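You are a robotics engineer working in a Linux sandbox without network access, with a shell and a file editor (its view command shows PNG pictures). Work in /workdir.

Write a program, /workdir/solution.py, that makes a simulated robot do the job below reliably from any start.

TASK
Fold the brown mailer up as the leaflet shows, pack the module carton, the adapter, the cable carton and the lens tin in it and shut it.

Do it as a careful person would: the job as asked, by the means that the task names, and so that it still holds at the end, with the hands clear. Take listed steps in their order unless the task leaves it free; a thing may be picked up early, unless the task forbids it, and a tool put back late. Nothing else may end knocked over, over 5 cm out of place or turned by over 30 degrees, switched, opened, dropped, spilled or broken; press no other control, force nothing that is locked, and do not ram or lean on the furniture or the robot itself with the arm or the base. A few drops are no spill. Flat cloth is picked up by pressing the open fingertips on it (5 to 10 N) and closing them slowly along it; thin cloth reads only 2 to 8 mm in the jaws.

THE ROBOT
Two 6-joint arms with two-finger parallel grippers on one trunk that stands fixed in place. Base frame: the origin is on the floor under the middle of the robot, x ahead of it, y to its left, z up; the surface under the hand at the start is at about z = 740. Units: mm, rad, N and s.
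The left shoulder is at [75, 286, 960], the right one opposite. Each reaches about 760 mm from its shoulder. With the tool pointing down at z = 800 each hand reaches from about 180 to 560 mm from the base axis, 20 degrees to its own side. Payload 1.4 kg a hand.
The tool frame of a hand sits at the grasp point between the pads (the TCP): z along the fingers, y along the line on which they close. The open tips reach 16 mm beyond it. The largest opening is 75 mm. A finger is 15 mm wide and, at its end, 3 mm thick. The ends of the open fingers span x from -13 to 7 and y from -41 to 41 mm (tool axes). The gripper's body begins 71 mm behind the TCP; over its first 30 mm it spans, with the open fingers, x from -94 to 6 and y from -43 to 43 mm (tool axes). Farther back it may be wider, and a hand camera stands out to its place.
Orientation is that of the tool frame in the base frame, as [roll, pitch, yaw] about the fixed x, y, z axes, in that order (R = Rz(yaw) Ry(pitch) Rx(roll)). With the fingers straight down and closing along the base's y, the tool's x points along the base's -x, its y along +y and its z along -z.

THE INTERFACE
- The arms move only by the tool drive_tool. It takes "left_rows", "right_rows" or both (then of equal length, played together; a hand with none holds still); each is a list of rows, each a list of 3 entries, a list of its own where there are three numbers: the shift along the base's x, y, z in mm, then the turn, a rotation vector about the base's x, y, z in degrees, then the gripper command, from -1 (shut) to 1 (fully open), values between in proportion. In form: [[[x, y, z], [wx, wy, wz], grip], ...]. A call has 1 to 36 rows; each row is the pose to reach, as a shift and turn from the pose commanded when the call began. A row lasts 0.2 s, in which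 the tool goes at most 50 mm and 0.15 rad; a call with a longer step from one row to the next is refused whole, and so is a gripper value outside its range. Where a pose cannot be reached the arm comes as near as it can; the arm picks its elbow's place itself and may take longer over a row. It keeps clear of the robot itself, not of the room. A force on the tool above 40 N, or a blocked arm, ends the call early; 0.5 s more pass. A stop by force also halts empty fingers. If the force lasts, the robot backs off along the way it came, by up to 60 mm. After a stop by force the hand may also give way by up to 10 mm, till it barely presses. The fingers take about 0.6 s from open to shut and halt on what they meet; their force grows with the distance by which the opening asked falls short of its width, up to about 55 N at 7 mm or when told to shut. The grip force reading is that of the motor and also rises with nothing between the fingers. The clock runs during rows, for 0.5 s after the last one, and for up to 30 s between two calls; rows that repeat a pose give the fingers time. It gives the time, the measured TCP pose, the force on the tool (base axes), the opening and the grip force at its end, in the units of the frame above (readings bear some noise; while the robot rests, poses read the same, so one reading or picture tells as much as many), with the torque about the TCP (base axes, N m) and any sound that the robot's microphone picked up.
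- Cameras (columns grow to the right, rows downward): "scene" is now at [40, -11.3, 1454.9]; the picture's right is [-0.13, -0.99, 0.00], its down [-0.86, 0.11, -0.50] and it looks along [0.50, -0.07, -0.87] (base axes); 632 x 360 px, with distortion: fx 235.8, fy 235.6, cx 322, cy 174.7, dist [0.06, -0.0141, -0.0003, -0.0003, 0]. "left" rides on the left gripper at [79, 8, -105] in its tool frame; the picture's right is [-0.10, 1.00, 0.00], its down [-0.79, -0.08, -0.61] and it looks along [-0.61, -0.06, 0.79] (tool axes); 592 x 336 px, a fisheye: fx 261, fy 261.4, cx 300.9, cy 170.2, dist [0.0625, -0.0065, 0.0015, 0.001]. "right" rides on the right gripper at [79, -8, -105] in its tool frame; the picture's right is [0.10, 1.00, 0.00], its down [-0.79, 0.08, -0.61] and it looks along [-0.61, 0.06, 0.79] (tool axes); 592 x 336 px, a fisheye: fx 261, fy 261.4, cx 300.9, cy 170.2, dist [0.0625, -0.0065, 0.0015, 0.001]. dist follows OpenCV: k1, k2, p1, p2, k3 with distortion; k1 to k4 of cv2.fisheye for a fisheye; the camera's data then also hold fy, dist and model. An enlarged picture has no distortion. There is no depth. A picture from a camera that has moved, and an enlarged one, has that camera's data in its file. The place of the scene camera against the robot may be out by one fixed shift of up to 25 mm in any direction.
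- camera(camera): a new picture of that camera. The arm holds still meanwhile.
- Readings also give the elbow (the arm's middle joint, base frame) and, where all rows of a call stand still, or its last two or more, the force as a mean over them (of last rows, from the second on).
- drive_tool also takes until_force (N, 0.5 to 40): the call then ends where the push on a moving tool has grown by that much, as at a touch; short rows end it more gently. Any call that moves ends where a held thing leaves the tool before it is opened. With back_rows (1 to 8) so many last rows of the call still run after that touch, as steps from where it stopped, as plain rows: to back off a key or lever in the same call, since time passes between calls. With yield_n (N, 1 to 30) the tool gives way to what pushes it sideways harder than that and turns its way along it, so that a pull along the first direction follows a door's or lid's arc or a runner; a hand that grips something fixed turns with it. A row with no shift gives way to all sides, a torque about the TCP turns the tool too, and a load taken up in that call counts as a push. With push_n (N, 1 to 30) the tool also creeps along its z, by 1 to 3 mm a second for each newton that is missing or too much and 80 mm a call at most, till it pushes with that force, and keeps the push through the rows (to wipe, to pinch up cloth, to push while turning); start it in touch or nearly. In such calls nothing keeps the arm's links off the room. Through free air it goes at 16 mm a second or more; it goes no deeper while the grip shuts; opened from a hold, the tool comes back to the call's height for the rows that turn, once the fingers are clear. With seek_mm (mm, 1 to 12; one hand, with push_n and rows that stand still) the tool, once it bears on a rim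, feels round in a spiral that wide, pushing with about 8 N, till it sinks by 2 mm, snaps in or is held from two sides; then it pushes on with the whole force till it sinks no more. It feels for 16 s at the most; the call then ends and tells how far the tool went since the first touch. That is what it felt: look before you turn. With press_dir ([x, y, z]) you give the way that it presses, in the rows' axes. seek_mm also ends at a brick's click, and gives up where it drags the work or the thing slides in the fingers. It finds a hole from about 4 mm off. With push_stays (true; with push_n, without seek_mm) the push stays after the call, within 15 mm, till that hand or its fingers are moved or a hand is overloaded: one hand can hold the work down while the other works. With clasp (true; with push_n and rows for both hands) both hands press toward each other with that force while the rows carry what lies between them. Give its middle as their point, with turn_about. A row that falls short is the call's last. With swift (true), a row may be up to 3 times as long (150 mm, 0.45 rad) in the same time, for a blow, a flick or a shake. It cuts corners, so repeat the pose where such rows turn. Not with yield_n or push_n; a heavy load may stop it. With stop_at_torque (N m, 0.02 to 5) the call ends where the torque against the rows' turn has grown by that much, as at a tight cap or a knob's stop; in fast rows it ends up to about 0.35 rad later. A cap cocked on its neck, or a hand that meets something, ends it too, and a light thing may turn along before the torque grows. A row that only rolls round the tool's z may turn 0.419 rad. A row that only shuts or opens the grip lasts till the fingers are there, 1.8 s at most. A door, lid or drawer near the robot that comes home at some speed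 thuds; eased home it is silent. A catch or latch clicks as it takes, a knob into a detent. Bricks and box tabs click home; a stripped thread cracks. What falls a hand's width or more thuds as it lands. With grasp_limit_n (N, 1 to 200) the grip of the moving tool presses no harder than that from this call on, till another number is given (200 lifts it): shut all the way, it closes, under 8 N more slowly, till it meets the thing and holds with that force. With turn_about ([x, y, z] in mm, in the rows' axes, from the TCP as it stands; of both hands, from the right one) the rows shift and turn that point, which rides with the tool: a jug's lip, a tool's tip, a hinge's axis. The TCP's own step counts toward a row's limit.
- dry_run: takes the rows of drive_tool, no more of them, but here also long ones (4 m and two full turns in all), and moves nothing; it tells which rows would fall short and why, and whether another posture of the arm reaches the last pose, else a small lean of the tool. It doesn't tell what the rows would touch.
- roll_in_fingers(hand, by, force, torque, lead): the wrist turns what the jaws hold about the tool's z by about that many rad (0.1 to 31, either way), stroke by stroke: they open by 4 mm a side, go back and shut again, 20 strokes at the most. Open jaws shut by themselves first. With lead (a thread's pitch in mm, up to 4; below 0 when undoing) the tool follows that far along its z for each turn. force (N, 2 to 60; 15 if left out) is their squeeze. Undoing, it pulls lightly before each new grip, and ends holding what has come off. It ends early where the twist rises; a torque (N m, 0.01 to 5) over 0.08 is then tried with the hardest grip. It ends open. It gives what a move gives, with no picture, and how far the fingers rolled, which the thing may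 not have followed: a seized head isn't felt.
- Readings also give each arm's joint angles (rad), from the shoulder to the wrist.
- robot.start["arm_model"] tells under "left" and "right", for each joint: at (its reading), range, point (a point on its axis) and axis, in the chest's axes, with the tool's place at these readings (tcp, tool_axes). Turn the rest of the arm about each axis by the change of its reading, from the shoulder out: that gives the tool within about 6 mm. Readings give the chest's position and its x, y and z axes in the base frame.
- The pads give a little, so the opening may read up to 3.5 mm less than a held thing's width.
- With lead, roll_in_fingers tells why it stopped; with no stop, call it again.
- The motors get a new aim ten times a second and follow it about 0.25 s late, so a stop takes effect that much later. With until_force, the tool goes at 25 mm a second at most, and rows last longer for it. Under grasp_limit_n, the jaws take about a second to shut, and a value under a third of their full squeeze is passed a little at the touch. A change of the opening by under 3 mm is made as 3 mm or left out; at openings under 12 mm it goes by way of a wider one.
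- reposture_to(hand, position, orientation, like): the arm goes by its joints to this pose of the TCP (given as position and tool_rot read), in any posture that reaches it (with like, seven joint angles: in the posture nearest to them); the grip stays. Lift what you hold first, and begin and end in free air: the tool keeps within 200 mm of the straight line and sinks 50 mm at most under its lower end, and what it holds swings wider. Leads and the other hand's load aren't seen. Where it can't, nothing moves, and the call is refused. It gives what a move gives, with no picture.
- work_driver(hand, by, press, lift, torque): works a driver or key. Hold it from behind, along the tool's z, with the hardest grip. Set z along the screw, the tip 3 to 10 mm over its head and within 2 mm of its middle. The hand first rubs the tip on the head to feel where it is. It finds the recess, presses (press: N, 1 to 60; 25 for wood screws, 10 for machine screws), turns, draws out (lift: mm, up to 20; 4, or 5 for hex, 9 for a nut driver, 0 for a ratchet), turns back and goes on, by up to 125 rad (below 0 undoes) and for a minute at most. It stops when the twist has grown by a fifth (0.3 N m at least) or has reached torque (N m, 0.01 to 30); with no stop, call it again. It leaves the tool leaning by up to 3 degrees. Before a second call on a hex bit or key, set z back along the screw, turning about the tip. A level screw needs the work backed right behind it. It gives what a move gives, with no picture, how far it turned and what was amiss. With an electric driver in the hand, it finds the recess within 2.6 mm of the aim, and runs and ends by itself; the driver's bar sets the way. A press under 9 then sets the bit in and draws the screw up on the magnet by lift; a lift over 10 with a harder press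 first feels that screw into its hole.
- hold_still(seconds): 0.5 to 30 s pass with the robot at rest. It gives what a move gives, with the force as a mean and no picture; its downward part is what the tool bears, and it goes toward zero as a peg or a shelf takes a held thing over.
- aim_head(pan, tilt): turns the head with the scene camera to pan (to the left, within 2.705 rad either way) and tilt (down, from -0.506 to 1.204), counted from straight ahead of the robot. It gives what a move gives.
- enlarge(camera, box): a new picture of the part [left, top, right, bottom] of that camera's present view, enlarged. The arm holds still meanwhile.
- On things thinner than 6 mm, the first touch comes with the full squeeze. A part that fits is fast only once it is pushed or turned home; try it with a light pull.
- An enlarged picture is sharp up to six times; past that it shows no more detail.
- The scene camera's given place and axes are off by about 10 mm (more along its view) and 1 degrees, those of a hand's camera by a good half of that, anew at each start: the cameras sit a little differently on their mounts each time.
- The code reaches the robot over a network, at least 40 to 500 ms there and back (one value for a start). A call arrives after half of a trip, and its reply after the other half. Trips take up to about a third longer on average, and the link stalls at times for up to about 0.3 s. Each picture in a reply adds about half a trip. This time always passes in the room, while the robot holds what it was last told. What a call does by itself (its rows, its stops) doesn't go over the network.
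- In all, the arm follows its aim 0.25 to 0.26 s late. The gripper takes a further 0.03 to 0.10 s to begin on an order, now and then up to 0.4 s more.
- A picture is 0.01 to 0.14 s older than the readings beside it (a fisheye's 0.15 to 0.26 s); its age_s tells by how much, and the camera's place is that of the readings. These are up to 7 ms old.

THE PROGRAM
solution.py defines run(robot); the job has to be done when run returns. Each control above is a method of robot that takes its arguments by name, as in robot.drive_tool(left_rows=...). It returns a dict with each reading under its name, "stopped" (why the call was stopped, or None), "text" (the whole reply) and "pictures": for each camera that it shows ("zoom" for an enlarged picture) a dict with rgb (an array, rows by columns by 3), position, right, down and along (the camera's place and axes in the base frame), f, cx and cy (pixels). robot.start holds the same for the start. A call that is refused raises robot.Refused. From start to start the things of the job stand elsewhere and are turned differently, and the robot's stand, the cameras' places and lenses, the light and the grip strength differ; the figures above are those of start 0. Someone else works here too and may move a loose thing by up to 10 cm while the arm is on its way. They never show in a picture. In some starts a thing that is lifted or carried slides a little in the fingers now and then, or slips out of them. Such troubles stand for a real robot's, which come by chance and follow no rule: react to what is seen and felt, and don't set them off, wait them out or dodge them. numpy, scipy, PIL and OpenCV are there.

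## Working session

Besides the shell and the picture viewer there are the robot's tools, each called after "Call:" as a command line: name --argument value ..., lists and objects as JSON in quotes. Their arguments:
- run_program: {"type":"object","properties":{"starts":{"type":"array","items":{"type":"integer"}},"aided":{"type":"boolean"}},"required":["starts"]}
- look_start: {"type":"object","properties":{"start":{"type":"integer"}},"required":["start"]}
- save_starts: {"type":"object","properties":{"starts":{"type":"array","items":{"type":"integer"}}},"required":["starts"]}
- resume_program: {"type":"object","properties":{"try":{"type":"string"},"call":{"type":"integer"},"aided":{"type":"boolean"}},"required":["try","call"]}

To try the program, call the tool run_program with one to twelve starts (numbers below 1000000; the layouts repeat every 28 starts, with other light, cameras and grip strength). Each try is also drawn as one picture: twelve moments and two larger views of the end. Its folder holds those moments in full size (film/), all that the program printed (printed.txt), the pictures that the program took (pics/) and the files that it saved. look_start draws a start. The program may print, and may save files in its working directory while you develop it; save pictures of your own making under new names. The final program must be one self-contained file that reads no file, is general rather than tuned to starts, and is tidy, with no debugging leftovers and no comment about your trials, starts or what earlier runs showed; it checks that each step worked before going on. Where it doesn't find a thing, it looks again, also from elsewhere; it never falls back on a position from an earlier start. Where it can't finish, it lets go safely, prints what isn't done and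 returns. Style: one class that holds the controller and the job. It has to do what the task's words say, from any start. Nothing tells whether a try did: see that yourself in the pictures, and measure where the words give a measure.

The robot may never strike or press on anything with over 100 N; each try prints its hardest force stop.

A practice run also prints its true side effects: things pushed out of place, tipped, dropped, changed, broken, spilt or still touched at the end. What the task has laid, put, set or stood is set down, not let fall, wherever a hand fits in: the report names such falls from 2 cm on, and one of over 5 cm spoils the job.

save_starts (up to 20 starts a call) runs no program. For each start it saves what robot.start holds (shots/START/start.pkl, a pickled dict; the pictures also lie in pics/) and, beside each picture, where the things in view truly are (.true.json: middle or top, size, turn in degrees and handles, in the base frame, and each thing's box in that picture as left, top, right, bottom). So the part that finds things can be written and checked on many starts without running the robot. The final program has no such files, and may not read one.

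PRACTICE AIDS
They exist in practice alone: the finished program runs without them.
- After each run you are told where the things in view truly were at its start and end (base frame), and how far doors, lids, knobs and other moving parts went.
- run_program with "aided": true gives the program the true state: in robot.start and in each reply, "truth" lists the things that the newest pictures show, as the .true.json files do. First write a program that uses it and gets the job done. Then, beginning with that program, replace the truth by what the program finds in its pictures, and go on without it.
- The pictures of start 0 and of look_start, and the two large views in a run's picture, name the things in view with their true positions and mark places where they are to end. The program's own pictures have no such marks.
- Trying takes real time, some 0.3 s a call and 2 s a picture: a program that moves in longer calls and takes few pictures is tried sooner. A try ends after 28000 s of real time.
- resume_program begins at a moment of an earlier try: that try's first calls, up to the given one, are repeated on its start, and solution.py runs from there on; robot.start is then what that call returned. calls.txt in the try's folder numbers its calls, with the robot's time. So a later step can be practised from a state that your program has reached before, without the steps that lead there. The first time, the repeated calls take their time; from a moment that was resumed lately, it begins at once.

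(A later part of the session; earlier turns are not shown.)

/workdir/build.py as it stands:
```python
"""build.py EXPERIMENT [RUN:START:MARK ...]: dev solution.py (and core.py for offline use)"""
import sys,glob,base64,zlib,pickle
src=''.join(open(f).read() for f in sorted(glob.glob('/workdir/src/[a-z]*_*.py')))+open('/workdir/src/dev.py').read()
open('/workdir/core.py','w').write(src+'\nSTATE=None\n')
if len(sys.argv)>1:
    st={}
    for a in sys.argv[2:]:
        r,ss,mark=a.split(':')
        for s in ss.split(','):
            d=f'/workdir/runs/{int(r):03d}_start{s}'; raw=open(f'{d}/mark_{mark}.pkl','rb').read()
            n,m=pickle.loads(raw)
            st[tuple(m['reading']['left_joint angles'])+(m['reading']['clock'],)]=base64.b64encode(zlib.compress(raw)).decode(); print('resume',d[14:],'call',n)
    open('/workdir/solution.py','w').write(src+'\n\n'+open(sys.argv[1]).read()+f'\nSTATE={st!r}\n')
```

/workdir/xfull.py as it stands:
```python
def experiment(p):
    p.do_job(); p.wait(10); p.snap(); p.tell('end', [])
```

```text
rolling the right wall: a move was cut short: stopped in row 4 (left hand): the force on the tool passed its limit at 40 N (the readings are from after the stop); the commanded pose is now the measured one
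The mailer is folded, packed and shut.

start 120: the program ran to its end; ended at 909 s after 453 calls; force stops 0; side effects: none; picture: runs/095_start120/film.png
truly, at the start (base frame, mm): brown mailer middle [427.0, -63.0, 741.0], turned -66.0 degrees; module carton middle [479.0, 312.0, 752.0], turned -51.0 degrees; brown mailer inside top [431.0, -62.0, 743.0], turned -66.0 degrees; adapter middle [631.0, 172.0, 749.0], turned -152.0 degrees; cable carton middle [369.0, -303.0, 748.0], turned -142.0 degrees; lens tin middle [554.0, -407.0, 750.0], turned 12.0 degrees; brown mailer left inner wall middle [348.0, 111.0, 741.0], turned to 0.0 degrees (shut 90.0, open 0.0); brown mailer left front ear middle [301.0, 11.0, 741.0], turned to -0.0 degrees (shut 90.0, open 0.0); brown mailer left wall top middle [362.0, 82.0, 741.0], turned to 0.0 degrees (shut 90.0, open 0.0); brown mailer left outer wall middle [375.0, 53.0, 741.0], turned to -0.0 degrees (shut 90.0, open 0.0); brown mailer front wall middle [350.0, -98.0, 741.0], turned to 0.0 degrees (shut 90.0, open 0.0); brown mailer right front ear middle [400.0, -207.0, 741.0], turned to -0.0 degrees (shut 90.0, open 0.0); brown mailer left back ear middle [455.0, 81.0, 741.0], turned to 0.0 degrees (shut 90.0, open 0.0); brown mailer right outer wall middle [480.0, -180.0, 741.0], turned to -0.0 degrees (shut 90.0, open 0.0); brown mailer right wall top middle [493.0, -209.0, 741.0], turned to 0.0 degrees (shut 90.0, open 0.0); brown mailer right inner wall middle [506.0, -238.0, 741.0], turned to 0.0 degrees (shut 90.0, open 0.0)
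truly, at the end (base frame, mm): brown mailer middle [375.0, -5.0, 741.0], turned -87.0 degrees; adapter middle [351.0, 21.0, 752.0], turned 3.0 degrees; cable carton middle [401.0, -37.0, 751.0], turned 4.0 degrees; lens tin middle [363.0, -45.0, 753.0], turned 19.0 degrees; power lead middle [405.0, 407.0, 742.0]; power lead middle [405.0, 502.0, 742.0]; power plug middle [519.0, 383.0, 746.0], turned -90.0 degrees; power plug middle [519.0, 432.0, 746.0], turned -90.0 degrees; power plug middle [519.0, 478.0, 746.0], turned -90.0 degrees; brown mailer right wall top middle [380.0, -100.0, 800.0], turned to 85.4 degrees (shut 90.0, open 0.0); brown mailer right front ear middle [348.0, -102.0, 769.0], turned to 89.5 degrees (shut 90.0, open 0.0); power plug middle [519.0, 527.0, 746.0], turned -90.0 degrees; brown mailer left wall top middle [369.0, 90.0, 800.0], turned to 89.2 degrees (shut 90.0, open 0.0); brown mailer right outer wall middle [380.0, -104.0, 771.0], turned to 89.5 degrees (shut 90.0, open 0.0); brown mailer left front ear middle [338.0, 88.0, 769.0], turned to 89.5 degrees (shut 90.0, open 0.0); brown mailer right inner wall middle [380.0, -97.0, 772.0], turned to 93.9 degrees (shut 90.0, open 0.0)
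truly, parts that move: brown mailer left inner wall turns from 90 (shut) to 0 (open) degrees: 0 at the start, -2.2 to 110.1 on the way, 91.1 at the end; brown mailer left front ear turns from 90 (shut) to 0 (open) degrees: -0 at the start, -19 to 147.7 on the way, 89.5 at the end; brown mailer left wall top turns from 90 (shut) to 0 (open) degrees: 0 at the start, 0 to 113.6 on the way, 89.2 at the end; brown mailer left outer wall turns from 90 (shut) to 0 (open) degrees: -0 at the start, -0 to 90.5 on the way, 89.6 at the end; brown mailer front wall turns from 90 (shut) to 0 (open) degrees: 0 at the start, -0.1 to 143.2 on the way, 89.4 at the end; brown mailer right front ear turns from 90 (shut) to 0 (open) degrees: -0 at the start, -19 to 148.4 on the way, 89.5 at the end; brown mailer left back ear turns from 90 (shut) to 0 (open) degrees: 0 at the start, -18.3 to 157.9 on the way, 89.5 at the end; brown mailer right outer wall turns from 90 (shut) to 0 (open) degrees: -0 at the start, -0 to 90.4 on the way, 89.5 at the end
The mailer is folded, packed and shut.

start 121: the program ran to its end; ended at 973 s after 455 calls; force stops 0; side effects: none; picture: runs/095_start121/film.png
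truly, at the start (base frame, mm): brown mailer middle [463.0, 132.0, 741.0], turned -103.0 degrees; module carton middle [468.0, 423.0, 752.0], turned -69.0 degrees; brown mailer inside top [467.0, 131.0, 743.0], turned -103.0 degrees; adapter middle [640.0, 330.0, 749.0], turned -134.0 degrees; cable carton middle [614.0, -194.0, 748.0], turned -68.0 degrees; lens tin middle [389.0, -272.0, 750.0], turned 19.0 degrees; brown mailer left front ear middle [407.0, 267.0, 741.0], turned to -0.0 degrees (shut 90.0, open 0.0); brown mailer right inner wall middle [421.0, -55.0, 741.0], turned to 0.0 degrees (shut 90.0, open 0.0); brown mailer front wall middle [380.0, 151.0, 741.0], turned to 0.0 degrees (shut 90.0, open 0.0); brown mailer right wall top middle [428.0, -24.0, 741.0], turned to 0.0 degrees (shut 90.0, open 0.0); brown mailer right front ear middle [355.0, 34.0, 741.0], turned to -0.0 degrees (shut 90.0, open 0.0); brown mailer right outer wall middle [435.0, 8.0, 741.0], turned to -0.0 degrees (shut 90.0, open 0.0); brown mailer left outer wall middle [491.0, 257.0, 741.0], turned to -0.0 degrees (shut 90.0, open 0.0); brown mailer left wall top middle [498.0, 288.0, 741.0], turned to 0.0 degrees (shut 90.0, open 0.0); brown mailer left inner wall middle [505.0, 319.0, 741.0], turned to 0.0 degrees (shut 90.0, open 0.0); brown mailer right back ear middle [519.0, -3.0, 741.0], turned to 0.0 degrees (shut 90.0, open 0.0)
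truly, at the end (base frame, mm): brown mailer middle [427.0, 5.0, 741.0], turned -90.0 degrees; adapter middle [410.0, 36.0, 752.0], turned 179.0 degrees; cable carton middle [455.0, -32.0, 751.0], turned 0.0 degrees; power lead middle [455.0, 558.0, 742.0]; brown mailer right wall top middle [427.0, -90.0, 800.0], turned to 84.0 degrees (shut 90.0, open 0.0); brown mailer right front ear middle [395.0, -89.0, 769.0], turned to 89.5 degrees (shut 90.0, open 0.0); brown mailer left wall top middle [428.0, 101.0, 799.0], turned to 94.1 degrees (shut 90.0, open 0.0); brown mailer left front ear middle [396.0, 101.0, 769.0], turned to 89.5 degrees (shut 90.0, open 0.0); brown mailer right outer wall middle [427.0, -93.0, 771.0], turned to 89.5 degrees (shut 90.0, open 0.0); power lead middle [455.0, 653.0, 742.0]; brown mailer left outer wall middle [428.0, 104.0, 771.0], turned to 89.6 degrees (shut 90.0, open 0.0); brown mailer right inner wall middle [427.0, -86.0, 772.0], turned to 95.3 degrees (shut 90.0, open 0.0); brown mailer left inner wall middle [428.0, 97.0, 771.0], turned to 86.3 degrees (shut 90.0, open 0.0); brown mailer right lid wing middle [427.0, -78.0, 776.0], turned to 99.7 degrees (shut 90.0, open 0.0); brown mailer left lid wing middle [428.0, 89.0, 776.0], turned to 99.7 degrees (shut 90.0, open 0.0); power plug middle [569.0, 534.0, 746.0], turned -90.0 degrees
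truly, parts that move: brown mailer left front ear turns from 90 (shut) to 0 (open) degrees: -0 at the start, -16.7 to 150.6 on the way, 89.5 at the end; brown mailer right inner wall turns from 90 (shut) to 0 (open) degrees: 0 at the start, -1.5 to 109 on the way, 95.3 at the end; brown mailer front wall turns from 90 (shut) to 0 (open) degrees: 0 at the start, -0.1 to 142.3 on the way, 89.5 at the end; brown mailer right wall top turns from 90 (shut) to 0 (open) degrees: 0 at the start, 0 to 99.8 on the way, 84 at the end; brown mailer right front ear turns from 90 (shut) to 0 (open) degrees: -0 at the start, -16.7 to 148.6 on the way, 89.5 at the end; brown mailer right outer wall turns from 90 (shut) to 0 (open) degrees: -0 at the start, -0 to 90.4 on the way, 89.5 at the end; brown mailer left outer wall turns from 90 (shut) to 0 (open) degrees: -0 at the start, -0 to 90.5 on the way, 89.6 at the end; brown mailer left wall top turns from 90 (shut) to 0 (open) degrees: 0 at the start, 0 to 116.4 on the way, 94.1 at the end
The mailer is folded, packed and shut.

start 122: the program ran to its end; ended at 1170 s after 502 calls; force stops 0; side effects: none; picture: runs/095_start122/film.png
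truly, at the start (base frame, mm): brown mailer middle [388.0, -138.0, 741.0], turned -92.0 degrees; module carton middle [289.0, 73.0, 752.0], turned 165.0 degrees; brown mailer inside top [392.0, -138.0, 743.0], turned -92.0 degrees; adapter middle [425.0, 251.0, 749.0], turned 145.0 degrees; cable carton middle [478.0, -383.0, 748.0], turned -80.0 degrees; lens tin middle [605.0, -340.0, 750.0], turned -90.0 degrees; brown mailer left front ear middle [308.0, -15.0, 741.0], turned to -0.0 degrees (shut 90.0, open 0.0); brown mailer left wall top middle [394.0, 22.0, 741.0], turned to 0.0 degrees (shut 90.0, open 0.0); brown mailer left outer wall middle [393.0, -10.0, 741.0], turned to -0.0 degrees (shut 90.0, open 0.0); brown mailer left inner wall middle [395.0, 54.0, 741.0], turned to 0.0 degrees (shut 90.0, open 0.0); brown mailer front wall middle [303.0, -135.0, 741.0], turned to 0.0 degrees (shut 90.0, open 0.0); brown mailer right front ear middle [300.0, -255.0, 741.0], turned to -0.0 degrees (shut 90.0, open 0.0); brown mailer left back ear middle [476.0, -21.0, 741.0], turned to 0.0 degrees (shut 90.0, open 0.0); brown mailer right outer wall middle [384.0, -265.0, 741.0], turned to -0.0 degrees (shut 90.0, open 0.0); brown mailer right wall top middle [383.0, -298.0, 741.0], turned to 0.0 degrees (shut 90.0, open 0.0); brown mailer right inner wall middle [382.0, -329.0, 741.0], turned to 0.0 degrees (shut 90.0, open 0.0)
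truly, at the end (base frame, mm): brown mailer middle [398.0, -7.0, 741.0], turned -87.0 degrees; adapter middle [376.0, 21.0, 752.0], turned -178.0 degrees; power lead middle [355.0, 357.0, 742.0]; power lead middle [355.0, 452.0, 742.0]; power plug middle [469.0, 382.0, 746.0], turned -90.0 degrees; power plug middle [469.0, 428.0, 746.0], turned -90.0 degrees; power plug middle [469.0, 333.0, 746.0], turned -90.0 degrees; power plug middle [469.0, 477.0, 746.0], turned -90.0 degrees; power plug middle [469.0, 525.0, 746.0], turned -90.0 degrees; brown mailer right wall top middle [403.0, -103.0, 800.0], turned to 83.9 degrees (shut 90.0, open 0.0); brown mailer right front ear middle [371.0, -104.0, 770.0], turned to 89.5 degrees (shut 90.0, open 0.0); brown mailer left wall top middle [393.0, 88.0, 800.0], turned to 82.5 degrees (shut 90.0, open 0.0); brown mailer right outer wall middle [403.0, -106.0, 771.0], turned to 89.5 degrees (shut 90.0, open 0.0); brown mailer left front ear middle [362.0, 86.0, 770.0], turned to 89.5 degrees (shut 90.0, open 0.0); brown mailer right inner wall middle [403.0, -99.0, 772.0], turned to 95.3 degrees (shut 90.0, open 0.0); brown mailer left outer wall middle [393.0, 91.0, 771.0], turned to 89.6 degrees (shut 90.0, open 0.0)
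truly, parts that move: brown mailer left front ear turns from 90 (shut) to 0 (open) degrees: -0 at the start, -17.9 to 151.8 on the way, 89.5 at the end; brown mailer left wall top turns from 90 (shut) to 0 (open) degrees: 0 at the start, 0 to 112.8 on the way, 82.5 at the end; brown mailer left outer wall turns from 90 (shut) to 0 (open) degrees: -0 at the start, -0 to 90.5 on the way, 89.6 at the end; brown mailer left inner wall turns from 90 (shut) to 0 (open) degrees: 0 at the start, -0.8 to 109.7 on the way, 96.7 at the end; brown mailer front wall turns from 90 (shut) to 0 (open) degrees: 0 at the start, 0 to 142.8 on the way, 89.2 at the end; brown mailer right front ear turns from 90 (shut) to 0 (open) degrees: -0 at the start, -17.9 to 151 on the way, 89.5 at the end; brown mailer left back ear turns from 90 (shut) to 0 (open) degrees: 0 at the start, -28.1 to 153.4 on the way, 89.5 at the end; brown mailer right outer wall turns from 90 (shut) to 0 (open) degrees: -0 at the start, -0 to 90.4 on the way, 89.5 at the end
raising the front wall: the right hand has missed the card
The mailer is folded, packed and shut.

start 124: the program ran to its end; ended at 1048 s after 507 calls; force stops 0; side effects: none; picture: runs/095_start124/film.png
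truly, at the start (base frame, mm): brown mailer middle [468.0, -203.0, 741.0], turned -28.0 degrees; module carton middle [370.0, 248.0, 752.0], turned 118.0 degrees; brown mailer inside top [470.0, -199.0, 743.0], turned -28.0 degrees; adapter middle [593.0, 324.0, 749.0], turned 85.0 degrees; cable carton middle [667.0, -380.0, 748.0], turned -92.0 degrees; lens tin middle [345.0, -362.0, 750.0], turned -92.0 degrees; brown mailer left front ear middle [323.0, -222.0, 741.0], turned to -0.0 degrees (shut 90.0, open 0.0); brown mailer left outer wall middle [355.0, -144.0, 741.0], turned to -0.0 degrees (shut 90.0, open 0.0); brown mailer left wall top middle [326.0, -129.0, 741.0], turned to 0.0 degrees (shut 90.0, open 0.0); brown mailer front wall middle [428.0, -278.0, 741.0], turned to 0.0 degrees (shut 90.0, open 0.0); brown mailer left inner wall middle [298.0, -114.0, 741.0], turned to 0.0 degrees (shut 90.0, open 0.0); brown mailer left back ear middle [401.0, -73.0, 741.0], turned to 0.0 degrees (shut 90.0, open 0.0); brown mailer left lid wing middle [451.0, -2.0, 741.0], turned to 0.0 degrees (shut 90.0, open 0.0); brown mailer back wall middle [508.0, -127.0, 741.0], turned to -0.0 degrees (shut 90.0, open 0.0); brown mailer right front ear middle [535.0, -333.0, 741.0], turned to -0.0 degrees (shut 90.0, open 0.0); brown mailer right outer wall middle [581.0, -262.0, 741.0], turned to -0.0 degrees (shut 90.0, open 0.0)
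truly, at the end (base frame, mm): brown mailer middle [431.0, -4.0, 741.0], turned -85.0 degrees; adapter middle [412.0, 24.0, 752.0], turned -175.0 degrees; power lead middle [405.0, 407.0, 742.0]; power lead middle [405.0, 502.0, 742.0]; power plug middle [519.0, 383.0, 746.0], turned -90.0 degrees; power plug middle [519.0, 432.0, 746.0], turned -90.0 degrees; power plug middle [519.0, 478.0, 746.0], turned -90.0 degrees; power plug middle [519.0, 527.0, 746.0], turned -90.0 degrees; brown mailer right front ear middle [408.0, -101.0, 769.0], turned to 89.5 degrees (shut 90.0, open 0.0); brown mailer right wall top middle [440.0, -99.0, 800.0], turned to 81.7 degrees (shut 90.0, open 0.0); power plug middle [519.0, 575.0, 746.0], turned -90.0 degrees; brown mailer left wall top middle [422.0, 91.0, 800.0], turned to 89.4 degrees (shut 90.0, open 0.0); brown mailer right outer wall middle [440.0, -102.0, 771.0], turned to 89.6 degrees (shut 90.0, open 0.0); brown mailer left front ear middle [390.0, 88.0, 769.0], turned to 89.5 degrees (shut 90.0, open 0.0); brown mailer right inner wall middle [440.0, -95.0, 772.0], turned to 97.5 degrees (shut 90.0, open 0.0); brown mailer left outer wall middle [422.0, 94.0, 771.0], turned to 89.6 degrees (shut 90.0, open 0.0)
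truly, parts that move: brown mailer left front ear turns from 90 (shut) to 0 (open) degrees: -0 at the start, -12.6 to 148.2 on the way, 89.5 at the end; brown mailer left outer wall turns from 90 (shut) to 0 (open) degrees: -0 at the start, -0 to 90.5 on the way, 89.6 at the end; brown mailer left wall top turns from 90 (shut) to 0 (open) degrees: 0 at the start, 0 to 112.5 on the way, 89.4 at the end; brown mailer front wall turns from 90 (shut) to 0 (open) degrees: 0 at the start, -0.1 to 140.9 on the way, 89.5 at the end; brown mailer left inner wall turns from 90 (shut) to 0 (open) degrees: 0 at the start, -1.8 to 108.6 on the way, 91 at the end; brown mailer left back ear turns from 90 (shut) to 0 (open) degrees: 0 at the start, -26.5 to 155.3 on the way, 89.5 at the end; brown mailer left lid wing turns from 90 (shut) to 0 (open) degrees: 0 at the start, -0.2 to 172 on the way, 99.4 at the end; brown mailer back wall turns from 90 (shut) to 0 (open) degrees: -0 at the start, -0 to 147.4 on the way, 90.9 at the end
The mailer is folded, packed and shut.

start 125: the program ran to its end; ended at 1346 s after 623 calls; force stops 0; side effects: none; picture: runs/095_start125/film.png
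truly, at the start (base frame, mm): brown mailer middle [503.0, 30.0, 741.0], turned 37.0 degrees; module carton middle [586.0, 377.0, 752.0], turned -170.0 degrees; brown mailer inside top [501.0, 33.0, 743.0], turned 37.0 degrees; adapter middle [720.0, 333.0, 749.0], turned 64.0 degrees; cable carton middle [665.0, -188.0, 748.0], turned 9.0 degrees; lens tin middle [520.0, -236.0, 750.0], turned -85.0 degrees; brown mailer left inner wall middle [351.0, -86.0, 741.0], turned to 0.0 degrees (shut 90.0, open 0.0); power lead middle [455.0, 557.0, 742.0]; brown mailer left wall top middle [376.0, -67.0, 741.0], turned to 0.0 degrees (shut 90.0, open 0.0); power lead middle [455.0, 652.0, 742.0]; brown mailer left outer wall middle [402.0, -47.0, 741.0], turned to -0.0 degrees (shut 90.0, open 0.0); brown mailer left front ear middle [459.0, -110.0, 741.0], turned to -0.0 degrees (shut 90.0, open 0.0); brown mailer left back ear middle [357.0, 24.0, 741.0], turned to 0.0 degrees (shut 90.0, open 0.0); power plug middle [569.0, 533.0, 746.0], turned -90.0 degrees; power plug middle [569.0, 582.0, 746.0], turned -90.0 degrees; brown mailer left lid wing middle [314.0, 100.0, 741.0], turned to 0.0 degrees (shut 90.0, open 0.0)
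truly, at the end (base frame, mm): brown mailer middle [418.0, 9.0, 741.0], turned -87.0 degrees; adapter middle [398.0, 36.0, 752.0], turned -178.0 degrees; cable carton middle [445.0, -30.0, 751.0], turned -176.0 degrees; power lead middle [455.0, 557.0, 742.0]; brown mailer left wall top middle [414.0, 104.0, 799.0], turned to 94.2 degrees (shut 90.0, open 0.0); brown mailer left front ear middle [382.0, 102.0, 769.0], turned to 89.5 degrees (shut 90.0, open 0.0); brown mailer right wall top middle [423.0, -87.0, 800.0], turned to 84.6 degrees (shut 90.0, open 0.0); brown mailer right front ear middle [391.0, -88.0, 769.0], turned to 89.5 degrees (shut 90.0, open 0.0); brown mailer left outer wall middle [414.0, 107.0, 771.0], turned to 89.6 degrees (shut 90.0, open 0.0); power lead middle [455.0, 652.0, 742.0]; brown mailer left inner wall middle [414.0, 100.0, 770.0], turned to 86.2 degrees (shut 90.0, open 0.0); brown mailer right outer wall middle [423.0, -90.0, 771.0], turned to 89.5 degrees (shut 90.0, open 0.0); brown mailer left lid wing middle [415.0, 92.0, 776.0], turned to 99.4 degrees (shut 90.0, open 0.0); brown mailer right inner wall middle [423.0, -83.0, 772.0], turned to 94.6 degrees (shut 90.0, open 0.0); brown mailer right lid wing middle [423.0, -75.0, 776.0], turned to 99.6 degrees (shut 90.0, open 0.0); power plug middle [569.0, 533.0, 746.0], turned -90.0 degrees
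truly, parts that move: brown mailer left inner wall turns from 90 (shut) to 0 (open) degrees: 0 at the start, -3.8 to 96.5 on the way, 86.2 at the end; brown mailer left wall top turns from 90 (shut) to 0 (open) degrees: 0 at the start, 0 to 116.6 on the way, 94.2 at the end; brown mailer left outer wall turns from 90 (shut) to 0 (open) degrees: -0 at the start, -0 to 90.4 on the way, 89.6 at the end; brown mailer left front ear turns from 90 (shut) to 0 (open) degrees: -0 at the start, -14.5 to 147 on the way, 89.5 at the end; brown mailer left back ear turns from 90 (shut) to 0 (open) degrees: 0 at the start, -19.1 to 157.6 on the way, 89.5 at the end; brown mailer left lid wing turns from 90 (shut) to 0 (open) degrees: 0 at the start, -1.1 to 172 on the way, 99.4 at the end; brown mailer tuck flap turns from 90 (shut) to 0 (open) degrees: -0 at the start, -0.5 to 116.3 on the way, 88 at the end; brown mailer lid turns from 90 (shut) to 0 (open) degrees: -0 at the start, -8.7 to 91.5 on the way, 91.5 at the end
rolling the left wall: the card slips off the left hand
The mailer is folded, packed and shut.

start 126: the program ran to its end; ended at 477 s after 267 calls; force stops 0; side effects: none; picture: runs/095_start126/film.png
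truly, at the start (base frame, mm): brown mailer middle [437.0, 32.0, 741.0], turned -74.0 degrees; module carton middle [524.0, 287.0, 752.0], turned 164.0 degrees; brown mailer inside top [441.0, 33.0, 743.0], turned -74.0 degrees; adapter middle [354.0, 341.0, 749.0], turned 119.0 degrees; cable carton middle [626.0, -132.0, 748.0], turned -116.0 degrees; lens tin middle [447.0, -262.0, 750.0], turned -24.0 degrees; brown mailer right front ear middle [389.0, -106.0, 741.0], turned to -0.0 degrees (shut 90.0, open 0.0); brown mailer front wall middle [355.0, 9.0, 741.0], turned to 0.0 degrees (shut 90.0, open 0.0); brown mailer right outer wall middle [472.0, -90.0, 741.0], turned to -0.0 degrees (shut 90.0, open 0.0); brown mailer right wall top middle [481.0, -121.0, 741.0], turned to 0.0 degrees (shut 90.0, open 0.0); brown mailer right inner wall middle [490.0, -152.0, 741.0], turned to 0.0 degrees (shut 90.0, open 0.0); brown mailer left front ear middle [323.0, 124.0, 741.0], turned to -0.0 degrees (shut 90.0, open 0.0); brown mailer right back ear middle [551.0, -60.0, 741.0], turned to 0.0 degrees (shut 90.0, open 0.0); brown mailer back wall middle [519.0, 56.0, 741.0], turned to -0.0 degrees (shut 90.0, open 0.0); power lead middle [405.0, 557.0, 742.0]; brown mailer left outer wall middle [402.0, 155.0, 741.0], turned to -0.0 degrees (shut 90.0, open 0.0)
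truly, at the end (base frame, mm): brown mailer middle [424.0, 29.0, 741.0], turned -91.0 degrees; module carton middle [524.0, 287.0, 752.0], turned 164.0 degrees; brown mailer inside top [428.0, 28.0, 743.0], turned -91.0 degrees; adapter middle [354.0, 341.0, 749.0], turned 119.0 degrees; cable carton middle [524.0, -309.0, 748.0], turned -90.0 degrees; lens tin middle [447.0, -262.0, 750.0], turned -24.0 degrees; power lead middle [405.0, 557.0, 742.0]; brown mailer left inner wall middle [426.0, 220.0, 742.0], turned to 0.0 degrees (shut 90.0, open 0.0); brown mailer left front ear middle [341.0, 149.0, 742.0], turned to 0.0 degrees (shut 90.0, open 0.0); brown mailer left wall top middle [426.0, 188.0, 742.0], turned to -0.0 degrees (shut 90.0, open 0.0); brown mailer right inner wall middle [422.0, -163.0, 742.0], turned to 0.0 degrees (shut 90.0, open 0.0); power lead middle [405.0, 652.0, 742.0]; power plug middle [519.0, 533.0, 746.0], turned -90.0 degrees; brown mailer left outer wall middle [426.0, 156.0, 742.0], turned to 0.0 degrees (shut 90.0, open 0.0); brown mailer right wall top middle [422.0, -131.0, 742.0], turned to -0.0 degrees (shut 90.0, open 0.0); brown mailer right front ear middle [338.0, -90.0, 742.0], turned to 0.0 degrees (shut 90.0, open 0.0)
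truly, parts that move: brown mailer right front ear turns from 90 (shut) to 0 (open) degrees: -0 at the start, -0 to -0 on the way, 0 at the end; brown mailer front wall turns from 90 (shut) to 0 (open) degrees: 0 at the start, 0 to 0 on the way, 0 at the end; brown mailer right outer wall turns from 90 (shut) to 0 (open) degrees: -0 at the start, -0 to -0 on the way, 0 at the end; brown mailer right wall top turns from 90 (shut) to 0 (open) degrees: 0 at the start, -0.2 to 0 on the way, -0 at the end; brown mailer right inner wall turns from 90 (shut) to 0 (open) degrees: 0 at the start, 0 to 0.1 on the way, 0 at the end; brown mailer left front ear turns from 90 (shut) to 0 (open) degrees: -0 at the start, -0 to -0 on the way, 0 at the end; brown mailer right back ear turns from 90 (shut) to 0 (open) degrees: 0 at the start, 0 to 0 on the way, 0 at the end; brown mailer back wall turns from 90 (shut) to 0 (open) degrees: -0 at the start, -0 to -0 on the way, -0 at the end
Given up: the flat mailer cannot be brought to its place. Not done: bringing it into place; folding the tray; packing the things; shutting the lid

start 128: the program ran to its end; ended at 925 s after 474 calls; force stops 0; side effects: none; picture: runs/095_start128/film.png
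truly, at the start (base frame, mm): brown mailer middle [460.0, -132.0, 741.0], turned -102.0 degrees; module carton middle [512.0, 175.0, 752.0], turned -67.0 degrees; brown mailer inside top [464.0, -133.0, 743.0], turned -102.0 degrees; adapter middle [437.0, 285.0, 749.0], turned 98.0 degrees; cable carton middle [425.0, -464.0, 748.0], turned -133.0 degrees; lens tin middle [522.0, -396.0, 750.0], turned 156.0 degrees; brown mailer right front ear middle [353.0, -232.0, 741.0], turned to -0.0 degrees (shut 90.0, open 0.0); brown mailer front wall middle [376.0, -115.0, 741.0], turned to 0.0 degrees (shut 90.0, open 0.0); brown mailer left front ear middle [402.0, 2.0, 741.0], turned to -0.0 degrees (shut 90.0, open 0.0); brown mailer right outer wall middle [434.0, -257.0, 741.0], turned to -0.0 degrees (shut 90.0, open 0.0); brown mailer right wall top middle [428.0, -289.0, 741.0], turned to 0.0 degrees (shut 90.0, open 0.0); brown mailer right inner wall middle [421.0, -320.0, 741.0], turned to 0.0 degrees (shut 90.0, open 0.0); brown mailer left inner wall middle [499.0, 56.0, 741.0], turned to 0.0 degrees (shut 90.0, open 0.0); brown mailer left wall top middle [492.0, 24.0, 741.0], turned to 0.0 degrees (shut 90.0, open 0.0); brown mailer left outer wall middle [486.0, -7.0, 741.0], turned to -0.0 degrees (shut 90.0, open 0.0); brown mailer right back ear middle [518.0, -267.0, 741.0], turned to 0.0 degrees (shut 90.0, open 0.0)
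truly, at the end (base frame, mm): brown mailer middle [375.0, -17.0, 741.0], turned -90.0 degrees; adapter middle [353.0, 14.0, 752.0], turned -180.0 degrees; power lead middle [405.0, 407.0, 742.0]; power lead middle [405.0, 502.0, 742.0]; power plug middle [519.0, 383.0, 746.0], turned -90.0 degrees; power plug middle [519.0, 432.0, 746.0], turned -90.0 degrees; brown mailer right wall top middle [376.0, -113.0, 800.0], turned to 80.9 degrees (shut 90.0, open 0.0); power plug middle [519.0, 478.0, 746.0], turned -90.0 degrees; brown mailer right front ear middle [344.0, -113.0, 769.0], turned to 89.5 degrees (shut 90.0, open 0.0); brown mailer right outer wall middle [376.0, -116.0, 771.0], turned to 89.6 degrees (shut 90.0, open 0.0); power plug middle [519.0, 527.0, 746.0], turned -90.0 degrees; brown mailer right inner wall middle [376.0, -109.0, 772.0], turned to 98.3 degrees (shut 90.0, open 0.0); brown mailer right lid wing middle [376.0, -101.0, 776.0], turned to 99.2 degrees (shut 90.0, open 0.0); brown mailer left wall top middle [374.0, 78.0, 799.0], turned to 91.3 degrees (shut 90.0, open 0.0); brown mailer left front ear middle [342.0, 77.0, 769.0], turned to 89.5 degrees (shut 90.0, open 0.0); brown mailer left outer wall middle [374.0, 81.0, 771.0], turned to 89.6 degrees (shut 90.0, open 0.0)
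truly, parts that move: brown mailer right front ear turns from 90 (shut) to 0 (open) degrees: -0 at the start, -15.4 to 146.6 on the way, 89.5 at the end; brown mailer front wall turns from 90 (shut) to 0 (open) degrees: 0 at the start, -0.1 to 142.1 on the way, 89.5 at the end; brown mailer left front ear turns from 90 (shut) to 0 (open) degrees: -0 at the start, -15.4 to 148 on the way, 89.5 at the end; brown mailer right outer wall turns from 90 (shut) to 0 (open) degrees: -0 at the start, -0 to 90.4 on the way, 89.6 at the end; brown mailer right wall top turns from 90 (shut) to 0 (open) degrees: 0 at the start, 0 to 114.6 on the way, 80.9 at the end; brown mailer right inner wall turns from 90 (shut) to 0 (open) degrees: 0 at the start, -1 to 109.7 on the way, 98.3 at the end; brown mailer left inner wall turns from 90 (shut) to 0 (open) degrees: 0 at the start, -1.5 to 108.9 on the way, 89.1 at the end; brown mailer left wall top turns from 90 (shut) to 0 (open) degrees: 0 at the start, 0 to 114.4 on the way, 91.3 at the end
The mailer is folded, packed and shut.

start 129: the program ran to its end; ended at 1041 s after 494 calls; force stops 0; side effects: none; picture: runs/095_start129/film.png
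truly, at the start (base frame, mm): brown mailer middle [451.0, -11.0, 741.0], turned -107.0 degrees; module carton middle [642.0, 140.0, 752.0], turned -127.0 degrees; brown mailer inside top [455.0, -12.0, 743.0], turned -107.0 degrees; adapter middle [482.0, 271.0, 749.0], turned 36.0 degrees; cable carton middle [568.0, -377.0, 748.0], turned -177.0 degrees; lens tin middle [453.0, -361.0, 750.0], turned 60.0 degrees; brown mailer left front ear middle [405.0, 128.0, 741.0], turned to -0.0 degrees (shut 90.0, open 0.0); brown mailer front wall middle [369.0, 14.0, 741.0], turned to 0.0 degrees (shut 90.0, open 0.0); brown mailer left outer wall middle [488.0, 111.0, 741.0], turned to -0.0 degrees (shut 90.0, open 0.0); brown mailer left wall top middle [497.0, 142.0, 741.0], turned to 0.0 degrees (shut 90.0, open 0.0); brown mailer right front ear middle [335.0, -101.0, 741.0], turned to -0.0 degrees (shut 90.0, open 0.0); brown mailer left inner wall middle [506.0, 172.0, 741.0], turned to 0.0 degrees (shut 90.0, open 0.0); brown mailer right wall top middle [404.0, -164.0, 741.0], turned to 0.0 degrees (shut 90.0, open 0.0); brown mailer right inner wall middle [395.0, -194.0, 741.0], turned to 0.0 degrees (shut 90.0, open 0.0); brown mailer right outer wall middle [414.0, -133.0, 741.0], turned to -0.0 degrees (shut 90.0, open 0.0); brown mailer left back ear middle [566.0, 79.0, 741.0], turned to 0.0 degrees (shut 90.0, open 0.0)
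truly, at the end (base frame, mm): brown mailer middle [362.0, -4.0, 741.0], turned -86.0 degrees; adapter middle [337.0, 22.0, 752.0], turned -177.0 degrees; cable carton middle [392.0, -36.0, 751.0], turned -177.0 degrees; lens tin middle [353.0, -43.0, 753.0], turned 67.0 degrees; power lead middle [405.0, 407.0, 742.0]; power lead middle [405.0, 502.0, 742.0]; power plug middle [519.0, 432.0, 746.0], turned -90.0 degrees; power plug middle [519.0, 384.0, 746.0], turned -90.0 degrees; brown mailer right wall top middle [368.0, -99.0, 800.0], turned to 83.4 degrees (shut 90.0, open 0.0); power plug middle [519.0, 479.0, 746.0], turned -90.0 degrees; brown mailer right front ear middle [336.0, -101.0, 769.0], turned to 89.5 degrees (shut 90.0, open 0.0); brown mailer right outer wall middle [368.0, -102.0, 771.0], turned to 89.6 degrees (shut 90.0, open 0.0); brown mailer right inner wall middle [368.0, -95.0, 772.0], turned to 95.8 degrees (shut 90.0, open 0.0); power plug middle [519.0, 527.0, 746.0], turned -90.0 degrees; brown mailer left wall top middle [356.0, 91.0, 799.0], turned to 90.6 degrees (shut 90.0, open 0.0); brown mailer right lid wing middle [368.0, -87.0, 776.0], turned to 99.5 degrees (shut 90.0, open 0.0)
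truly, parts that move: brown mailer left front ear turns from 90 (shut) to 0 (open) degrees: -0 at the start, -17 to 148 on the way, 89.5 at the end; brown mailer front wall turns from 90 (shut) to 0 (open) degrees: 0 at the start, 0 to 142.4 on the way, 89.5 at the end; brown mailer left outer wall turns from 90 (shut) to 0 (open) degrees: -0 at the start, -0 to 90.4 on the way, 89.5 at the end; brown mailer left wall top turns from 90 (shut) to 0 (open) degrees: 0 at the start, -0.1 to 112.2 on the way, 90.6 at the end; brown mailer right front ear turns from 90 (shut) to 0 (open) degrees: -0 at the start, -17 to 147.1 on the way, 89.5 at the end; brown mailer left inner wall turns from 90 (shut) to 0 (open) degrees: 0 at the start, -1.4 to 98.1 on the way, 88.7 at the end; brown mailer right wall top turns from 90 (shut) to 0 (open) degrees: 0 at the start, 0 to 114.1 on the way, 83.4 at the end; brown mailer right inner wall turns from 90 (shut) to 0 (open) degrees: 0 at the start, -1.8 to 109.6 on the way, 95.8 at the end
The mailer is folded, packed and shut.

start 130: the program ran to its end; ended at 922 s after 463 calls; force stops 0; side effects: none; picture: runs/095_start130/film.png
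truly, at the start (base frame, mm): brown mailer middle [481.0, 3.0, 741.0], turned -91.0 degrees; module carton middle [364.0, 194.0, 752.0], turned -56.0 degrees; brown mailer inside top [485.0, 3.0, 743.0], turned -91.0 degrees; adapter middle [375.0, 317.0, 749.0], turned 77.0 degrees; cable carton middle [551.0, -321.0, 748.0], turned 179.0 degrees; lens tin middle [412.0, -327.0, 750.0], turned -11.0 degrees; brown mailer left front ear middle [399.0, 125.0, 741.0], turned to -0.0 degrees (shut 90.0, open 0.0); brown mailer right front ear middle [394.0, -115.0, 741.0], turned to -0.0 degrees (shut 90.0, open 0.0); brown mailer front wall middle [395.0, 5.0, 741.0], turned to 0.0 degrees (shut 90.0, open 0.0); brown mailer left outer wall middle [484.0, 130.0, 741.0], turned to -0.0 degrees (shut 90.0, open 0.0); brown mailer left wall top middle [484.0, 163.0, 741.0], turned to 0.0 degrees (shut 90.0, open 0.0); brown mailer right wall top middle [477.0, -157.0, 741.0], turned to 0.0 degrees (shut 90.0, open 0.0); brown mailer right outer wall middle [478.0, -124.0, 741.0], turned to -0.0 degrees (shut 90.0, open 0.0); brown mailer right inner wall middle [476.0, -189.0, 741.0], turned to 0.0 degrees (shut 90.0, open 0.0); brown mailer left inner wall middle [485.0, 195.0, 741.0], turned to 0.0 degrees (shut 90.0, open 0.0); brown mailer left back ear middle [568.0, 121.0, 741.0], turned to 0.0 degrees (shut 90.0, open 0.0)
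truly, at the end (base frame, mm): brown mailer middle [377.0, -8.0, 741.0], turned -86.0 degrees; adapter middle [356.0, 20.0, 752.0], turned 3.0 degrees; power lead middle [405.0, 457.0, 742.0]; power lead middle [405.0, 552.0, 742.0]; power plug middle [519.0, 433.0, 746.0], turned -90.0 degrees; power plug middle [519.0, 482.0, 746.0], turned -90.0 degrees; brown mailer right wall top middle [383.0, -103.0, 800.0], turned to 82.6 degrees (shut 90.0, open 0.0); brown mailer right front ear middle [351.0, -105.0, 769.0], turned to 89.5 degrees (shut 90.0, open 0.0); power plug middle [519.0, 528.0, 746.0], turned -90.0 degrees; brown mailer left wall top middle [371.0, 87.0, 799.0], turned to 90.6 degrees (shut 90.0, open 0.0); brown mailer right outer wall middle [383.0, -106.0, 771.0], turned to 89.6 degrees (shut 90.0, open 0.0); brown mailer right inner wall middle [383.0, -99.0, 772.0], turned to 96.6 degrees (shut 90.0, open 0.0); brown mailer left front ear middle [339.0, 85.0, 769.0], turned to 89.5 degrees (shut 90.0, open 0.0); brown mailer right lid wing middle [383.0, -92.0, 776.0], turned to 98.8 degrees (shut 90.0, open 0.0); brown mailer left outer wall middle [371.0, 90.0, 771.0], turned to 89.5 degrees (shut 90.0, open 0.0); power plug middle [519.0, 577.0, 746.0], turned -90.0 degrees
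truly, parts that move: brown mailer left front ear turns from 90 (shut) to 0 (open) degrees: -0 at the start, -14.7 to 148.6 on the way, 89.5 at the end; brown mailer right front ear turns from 90 (shut) to 0 (open) degrees: -0 at the start, -14.7 to 146.4 on the way, 89.5 at the end; brown mailer front wall turns from 90 (shut) to 0 (open) degrees: 0 at the start, -0.2 to 141.9 on the way, 89.5 at the end; brown mailer left outer wall turns from 90 (shut) to 0 (open) degrees: -0 at the start, -0 to 90.5 on the way, 89.5 at the end; brown mailer left wall top turns from 90 (shut) to 0 (open) degrees: 0 at the start, 0 to 115.4 on the way, 90.6 at the end; brown mailer right wall top turns from 90 (shut) to 0 (open) degrees: 0 at the start, -0.7 to 112.9 on the way, 82.6 at the end; brown mailer right outer wall turns from 90 (shut) to 0 (open) degrees: -0 at the start, -0 to 90.4 on the way, 89.6 at the end; brown mailer right inner wall turns from 90 (shut) to 0 (open) degrees: 0 at the start, -2 to 109.4 on the way, 96.6 at the end
The mailer is folded, packed and shut.
```

View /workdir/runs/095_start126/film.png

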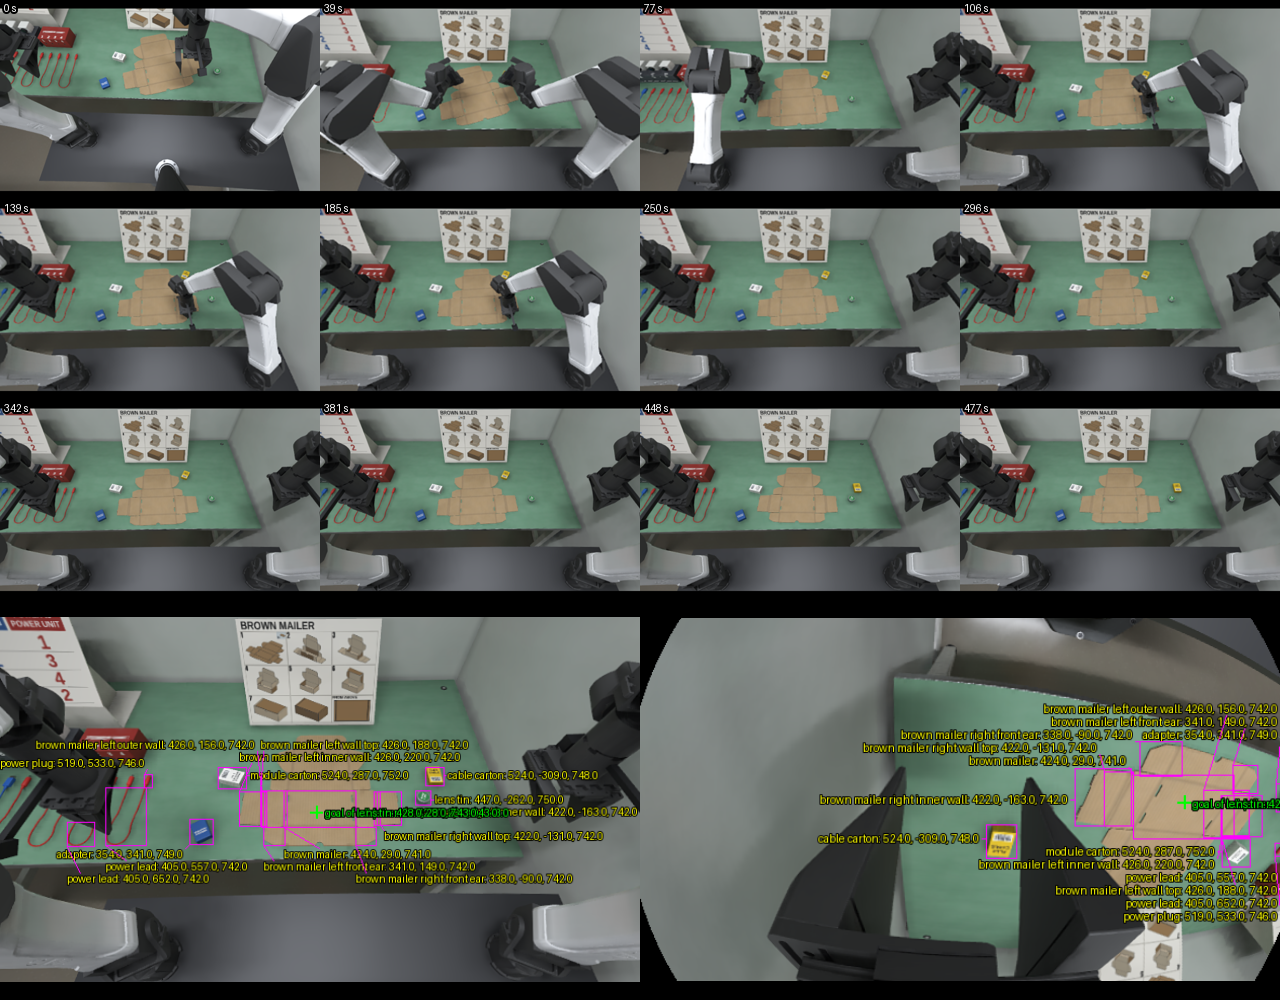

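```bash
cd /workdir; ls runs/095_start126; sed -n 60,100p runs/095_start126/calls.txt | cut -c1-120; python3 build.py xfull.py
```

```text
calls.txt
film
film.png
pics
printed.txt
solution.py
60 97.1 s drive_tool
61 100.2 s drive_tool
62 100.5 s camera
63 100.8 s enlarge
64 104.8 s drive_tool
65 106.4 s drive_tool
66 109.1 s drive_tool
67 110.2 s drive_tool
68 112.0 s drive_tool
69 115.1 s drive_tool
70 115.4 s camera
71 115.7 s enlarge
72 119.9 s drive_tool
73 121.5 s drive_tool
74 124.3 s drive_tool
75 125.4 s drive_tool
76 127.1 s drive_tool
77 130.2 s drive_tool
78 130.6 s camera
79 130.9 s enlarge
80 135.1 s drive_tool
81 136.7 s drive_tool
82 139.4 s drive_tool
83 140.5 s drive_tool
84 142.3 s drive_tool
85 145.5 s drive_tool
86 145.7 s camera
87 146.0 s enlarge
88 150.1 s drive_tool
89 151.7 s drive_tool
90 154.4 s drive_tool
91 155.6 s drive_tool
92 157.3 s drive_tool
93 160.5 s drive_tool
94 160.7 s camera
95 161.1 s enlarge
96 165.1 s drive_tool
97 166.7 s drive_tool
98 169.5 s drive_tool
99 170.6 s drive_tool
100 172.3 s drive_tool
```

Call:
run_program --starts '[126,119]' --aided true

```text
start 126: the program ran to its end; ended at 1117 s after 532 calls; force stops 0; side effects: none; picture: runs/096_start126/film.png
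truly, at the start (base frame, mm): brown mailer middle [437.0, 32.0, 741.0], turned -74.0 degrees; module carton middle [524.0, 287.0, 752.0], turned 164.0 degrees; brown mailer inside top [441.0, 33.0, 743.0], turned -74.0 degrees; adapter middle [354.0, 341.0, 749.0], turned 119.0 degrees; cable carton middle [626.0, -132.0, 748.0], turned -116.0 degrees; lens tin middle [447.0, -262.0, 750.0], turned -24.0 degrees; brown mailer right front ear middle [389.0, -106.0, 741.0], turned to -0.0 degrees (shut 90.0, open 0.0); brown mailer front wall middle [355.0, 9.0, 741.0], turned to 0.0 degrees (shut 90.0, open 0.0); brown mailer right outer wall middle [472.0, -90.0, 741.0], turned to -0.0 degrees (shut 90.0, open 0.0); brown mailer right wall top middle [481.0, -121.0, 741.0], turned to 0.0 degrees (shut 90.0, open 0.0); brown mailer right inner wall middle [490.0, -152.0, 741.0], turned to 0.0 degrees (shut 90.0, open 0.0); brown mailer left front ear middle [323.0, 124.0, 741.0], turned to -0.0 degrees (shut 90.0, open 0.0); brown mailer right back ear middle [551.0, -60.0, 741.0], turned to 0.0 degrees (shut 90.0, open 0.0); brown mailer back wall middle [519.0, 56.0, 741.0], turned to -0.0 degrees (shut 90.0, open 0.0); power lead middle [405.0, 557.0, 742.0]; brown mailer left outer wall middle [402.0, 155.0, 741.0], turned to -0.0 degrees (shut 90.0, open 0.0)
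truly, at the end (base frame, mm): brown mailer middle [422.0, 6.0, 741.0], turned -88.0 degrees; adapter middle [404.0, 34.0, 752.0], turned -178.0 degrees; power lead middle [405.0, 557.0, 742.0]; power lead middle [405.0, 652.0, 742.0]; power plug middle [519.0, 533.0, 746.0], turned -90.0 degrees; brown mailer left wall top middle [418.0, 101.0, 799.0], turned to 92.0 degrees (shut 90.0, open 0.0); brown mailer right wall top middle [425.0, -89.0, 800.0], turned to 86.2 degrees (shut 90.0, open 0.0); power plug middle [519.0, 582.0, 746.0], turned -90.0 degrees; brown mailer left outer wall middle [418.0, 105.0, 771.0], turned to 89.6 degrees (shut 90.0, open 0.0); brown mailer right outer wall middle [426.0, -92.0, 771.0], turned to 89.5 degrees (shut 90.0, open 0.0); brown mailer left inner wall middle [418.0, 98.0, 771.0], turned to 88.3 degrees (shut 90.0, open 0.0); brown mailer right inner wall middle [425.0, -85.0, 771.0], turned to 93.1 degrees (shut 90.0, open 0.0); brown mailer left lid wing middle [419.0, 90.0, 776.0], turned to 99.3 degrees (shut 90.0, open 0.0); brown mailer right lid wing middle [426.0, -77.0, 776.0], turned to 99.4 degrees (shut 90.0, open 0.0); power plug middle [519.0, 628.0, 746.0], turned -90.0 degrees; power plug middle [519.0, 677.0, 746.0], turned -90.0 degrees
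truly, parts that move: brown mailer right front ear turns from 90 (shut) to 0 (open) degrees: -0 at the start, -14.2 to 146.5 on the way, 89.5 at the end; brown mailer front wall turns from 90 (shut) to 0 (open) degrees: 0 at the start, 0 to 141.6 on the way, 89.3 at the end; brown mailer right outer wall turns from 90 (shut) to 0 (open) degrees: -0 at the start, -0 to 90.4 on the way, 89.5 at the end; brown mailer right wall top turns from 90 (shut) to 0 (open) degrees: 0 at the start, -0.1 to 114.7 on the way, 86.2 at the end; brown mailer right inner wall turns from 90 (shut) to 0 (open) degrees: 0 at the start, -2.1 to 108.3 on the way, 93.1 at the end; brown mailer left front ear turns from 90 (shut) to 0 (open) degrees: -0 at the start, -14.2 to 148.5 on the way, 89.5 at the end; brown mailer right back ear turns from 90 (shut) to 0 (open) degrees: 0 at the start, -8.8 to 156.1 on the way, 89.5 at the end; brown mailer back wall turns from 90 (shut) to 0 (open) degrees: -0 at the start, -0 to 146.2 on the way, 90.9 at the end
real time 748 cpu 70

start 119: the program ran to its end; ended at 944 s after 492 calls; force stops 0; side effects: none; picture: runs/096_start119/film.png
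truly, at the start (base frame, mm): brown mailer middle [457.0, -149.0, 741.0], turned -82.0 degrees; module carton middle [434.0, 144.0, 752.0], turned 95.0 degrees; brown mailer inside top [461.0, -148.0, 743.0], turned -82.0 degrees; adapter middle [546.0, 165.0, 749.0], turned -14.0 degrees; cable carton middle [726.0, -362.0, 748.0], turned -165.0 degrees; lens tin middle [604.0, -345.0, 750.0], turned -71.0 degrees; brown mailer right front ear middle [390.0, -279.0, 741.0], turned to -0.0 degrees (shut 90.0, open 0.0); brown mailer right outer wall middle [474.0, -275.0, 741.0], turned to -0.0 degrees (shut 90.0, open 0.0); brown mailer right wall top middle [479.0, -307.0, 741.0], turned to 0.0 degrees (shut 90.0, open 0.0); brown mailer front wall middle [372.0, -161.0, 741.0], turned to 0.0 degrees (shut 90.0, open 0.0); brown mailer right inner wall middle [483.0, -338.0, 741.0], turned to 0.0 degrees (shut 90.0, open 0.0); brown mailer right back ear middle [557.0, -256.0, 741.0], turned to 0.0 degrees (shut 90.0, open 0.0); power lead middle [455.0, 452.0, 742.0]; power lead middle [455.0, 357.0, 742.0]; brown mailer back wall middle [542.0, -137.0, 741.0], turned to -0.0 degrees (shut 90.0, open 0.0); brown mailer left front ear middle [357.0, -42.0, 741.0], turned to -0.0 degrees (shut 90.0, open 0.0)
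truly, at the end (base frame, mm): adapter middle [401.0, 20.0, 752.0], turned 1.0 degrees; lens tin middle [408.0, -47.0, 753.0], turned -61.0 degrees; power lead middle [455.0, 357.0, 742.0]; power lead middle [455.0, 452.0, 742.0]; power plug middle [569.0, 382.0, 746.0], turned -90.0 degrees; power plug middle [569.0, 428.0, 746.0], turned -90.0 degrees; brown mailer right wall top middle [424.0, -103.0, 800.0], turned to 82.8 degrees (shut 90.0, open 0.0); power plug middle [569.0, 333.0, 746.0], turned -90.0 degrees; power plug middle [569.0, 477.0, 746.0], turned -90.0 degrees; brown mailer left wall top middle [419.0, 87.0, 799.0], turned to 92.2 degrees (shut 90.0, open 0.0); brown mailer right outer wall middle [424.0, -107.0, 771.0], turned to 89.6 degrees (shut 90.0, open 0.0); brown mailer right inner wall middle [424.0, -99.0, 772.0], turned to 96.4 degrees (shut 90.0, open 0.0); brown mailer left outer wall middle [418.0, 90.0, 771.0], turned to 89.6 degrees (shut 90.0, open 0.0); power plug middle [569.0, 525.0, 746.0], turned -90.0 degrees; brown mailer right lid wing middle [424.0, -92.0, 776.0], turned to 98.9 degrees (shut 90.0, open 0.0); brown mailer left inner wall middle [419.0, 84.0, 771.0], turned to 88.2 degrees (shut 90.0, open 0.0)
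truly, parts that move: brown mailer right front ear turns from 90 (shut) to 0 (open) degrees: -0 at the start, -14.1 to 148.6 on the way, 89.5 at the end; brown mailer right outer wall turns from 90 (shut) to 0 (open) degrees: -0 at the start, -0 to 90.4 on the way, 89.6 at the end; brown mailer right wall top turns from 90 (shut) to 0 (open) degrees: 0 at the start, 0 to 113.8 on the way, 82.8 at the end; brown mailer front wall turns from 90 (shut) to 0 (open) degrees: 0 at the start, -0.1 to 141.6 on the way, 89.2 at the end; brown mailer right inner wall turns from 90 (shut) to 0 (open) degrees: 0 at the start, -1 to 108.2 on the way, 96.4 at the end; brown mailer right back ear turns from 90 (shut) to 0 (open) degrees: 0 at the start, -7.1 to 156 on the way, 89.5 at the end; brown mailer back wall turns from 90 (shut) to 0 (open) degrees: -0 at the start, -0 to 145.4 on the way, 91.2 at the end; brown mailer left front ear turns from 90 (shut) to 0 (open) degrees: -0 at the start, -14.1 to 148.5 on the way, 89.5 at the end
real time 673 cpu 66
```

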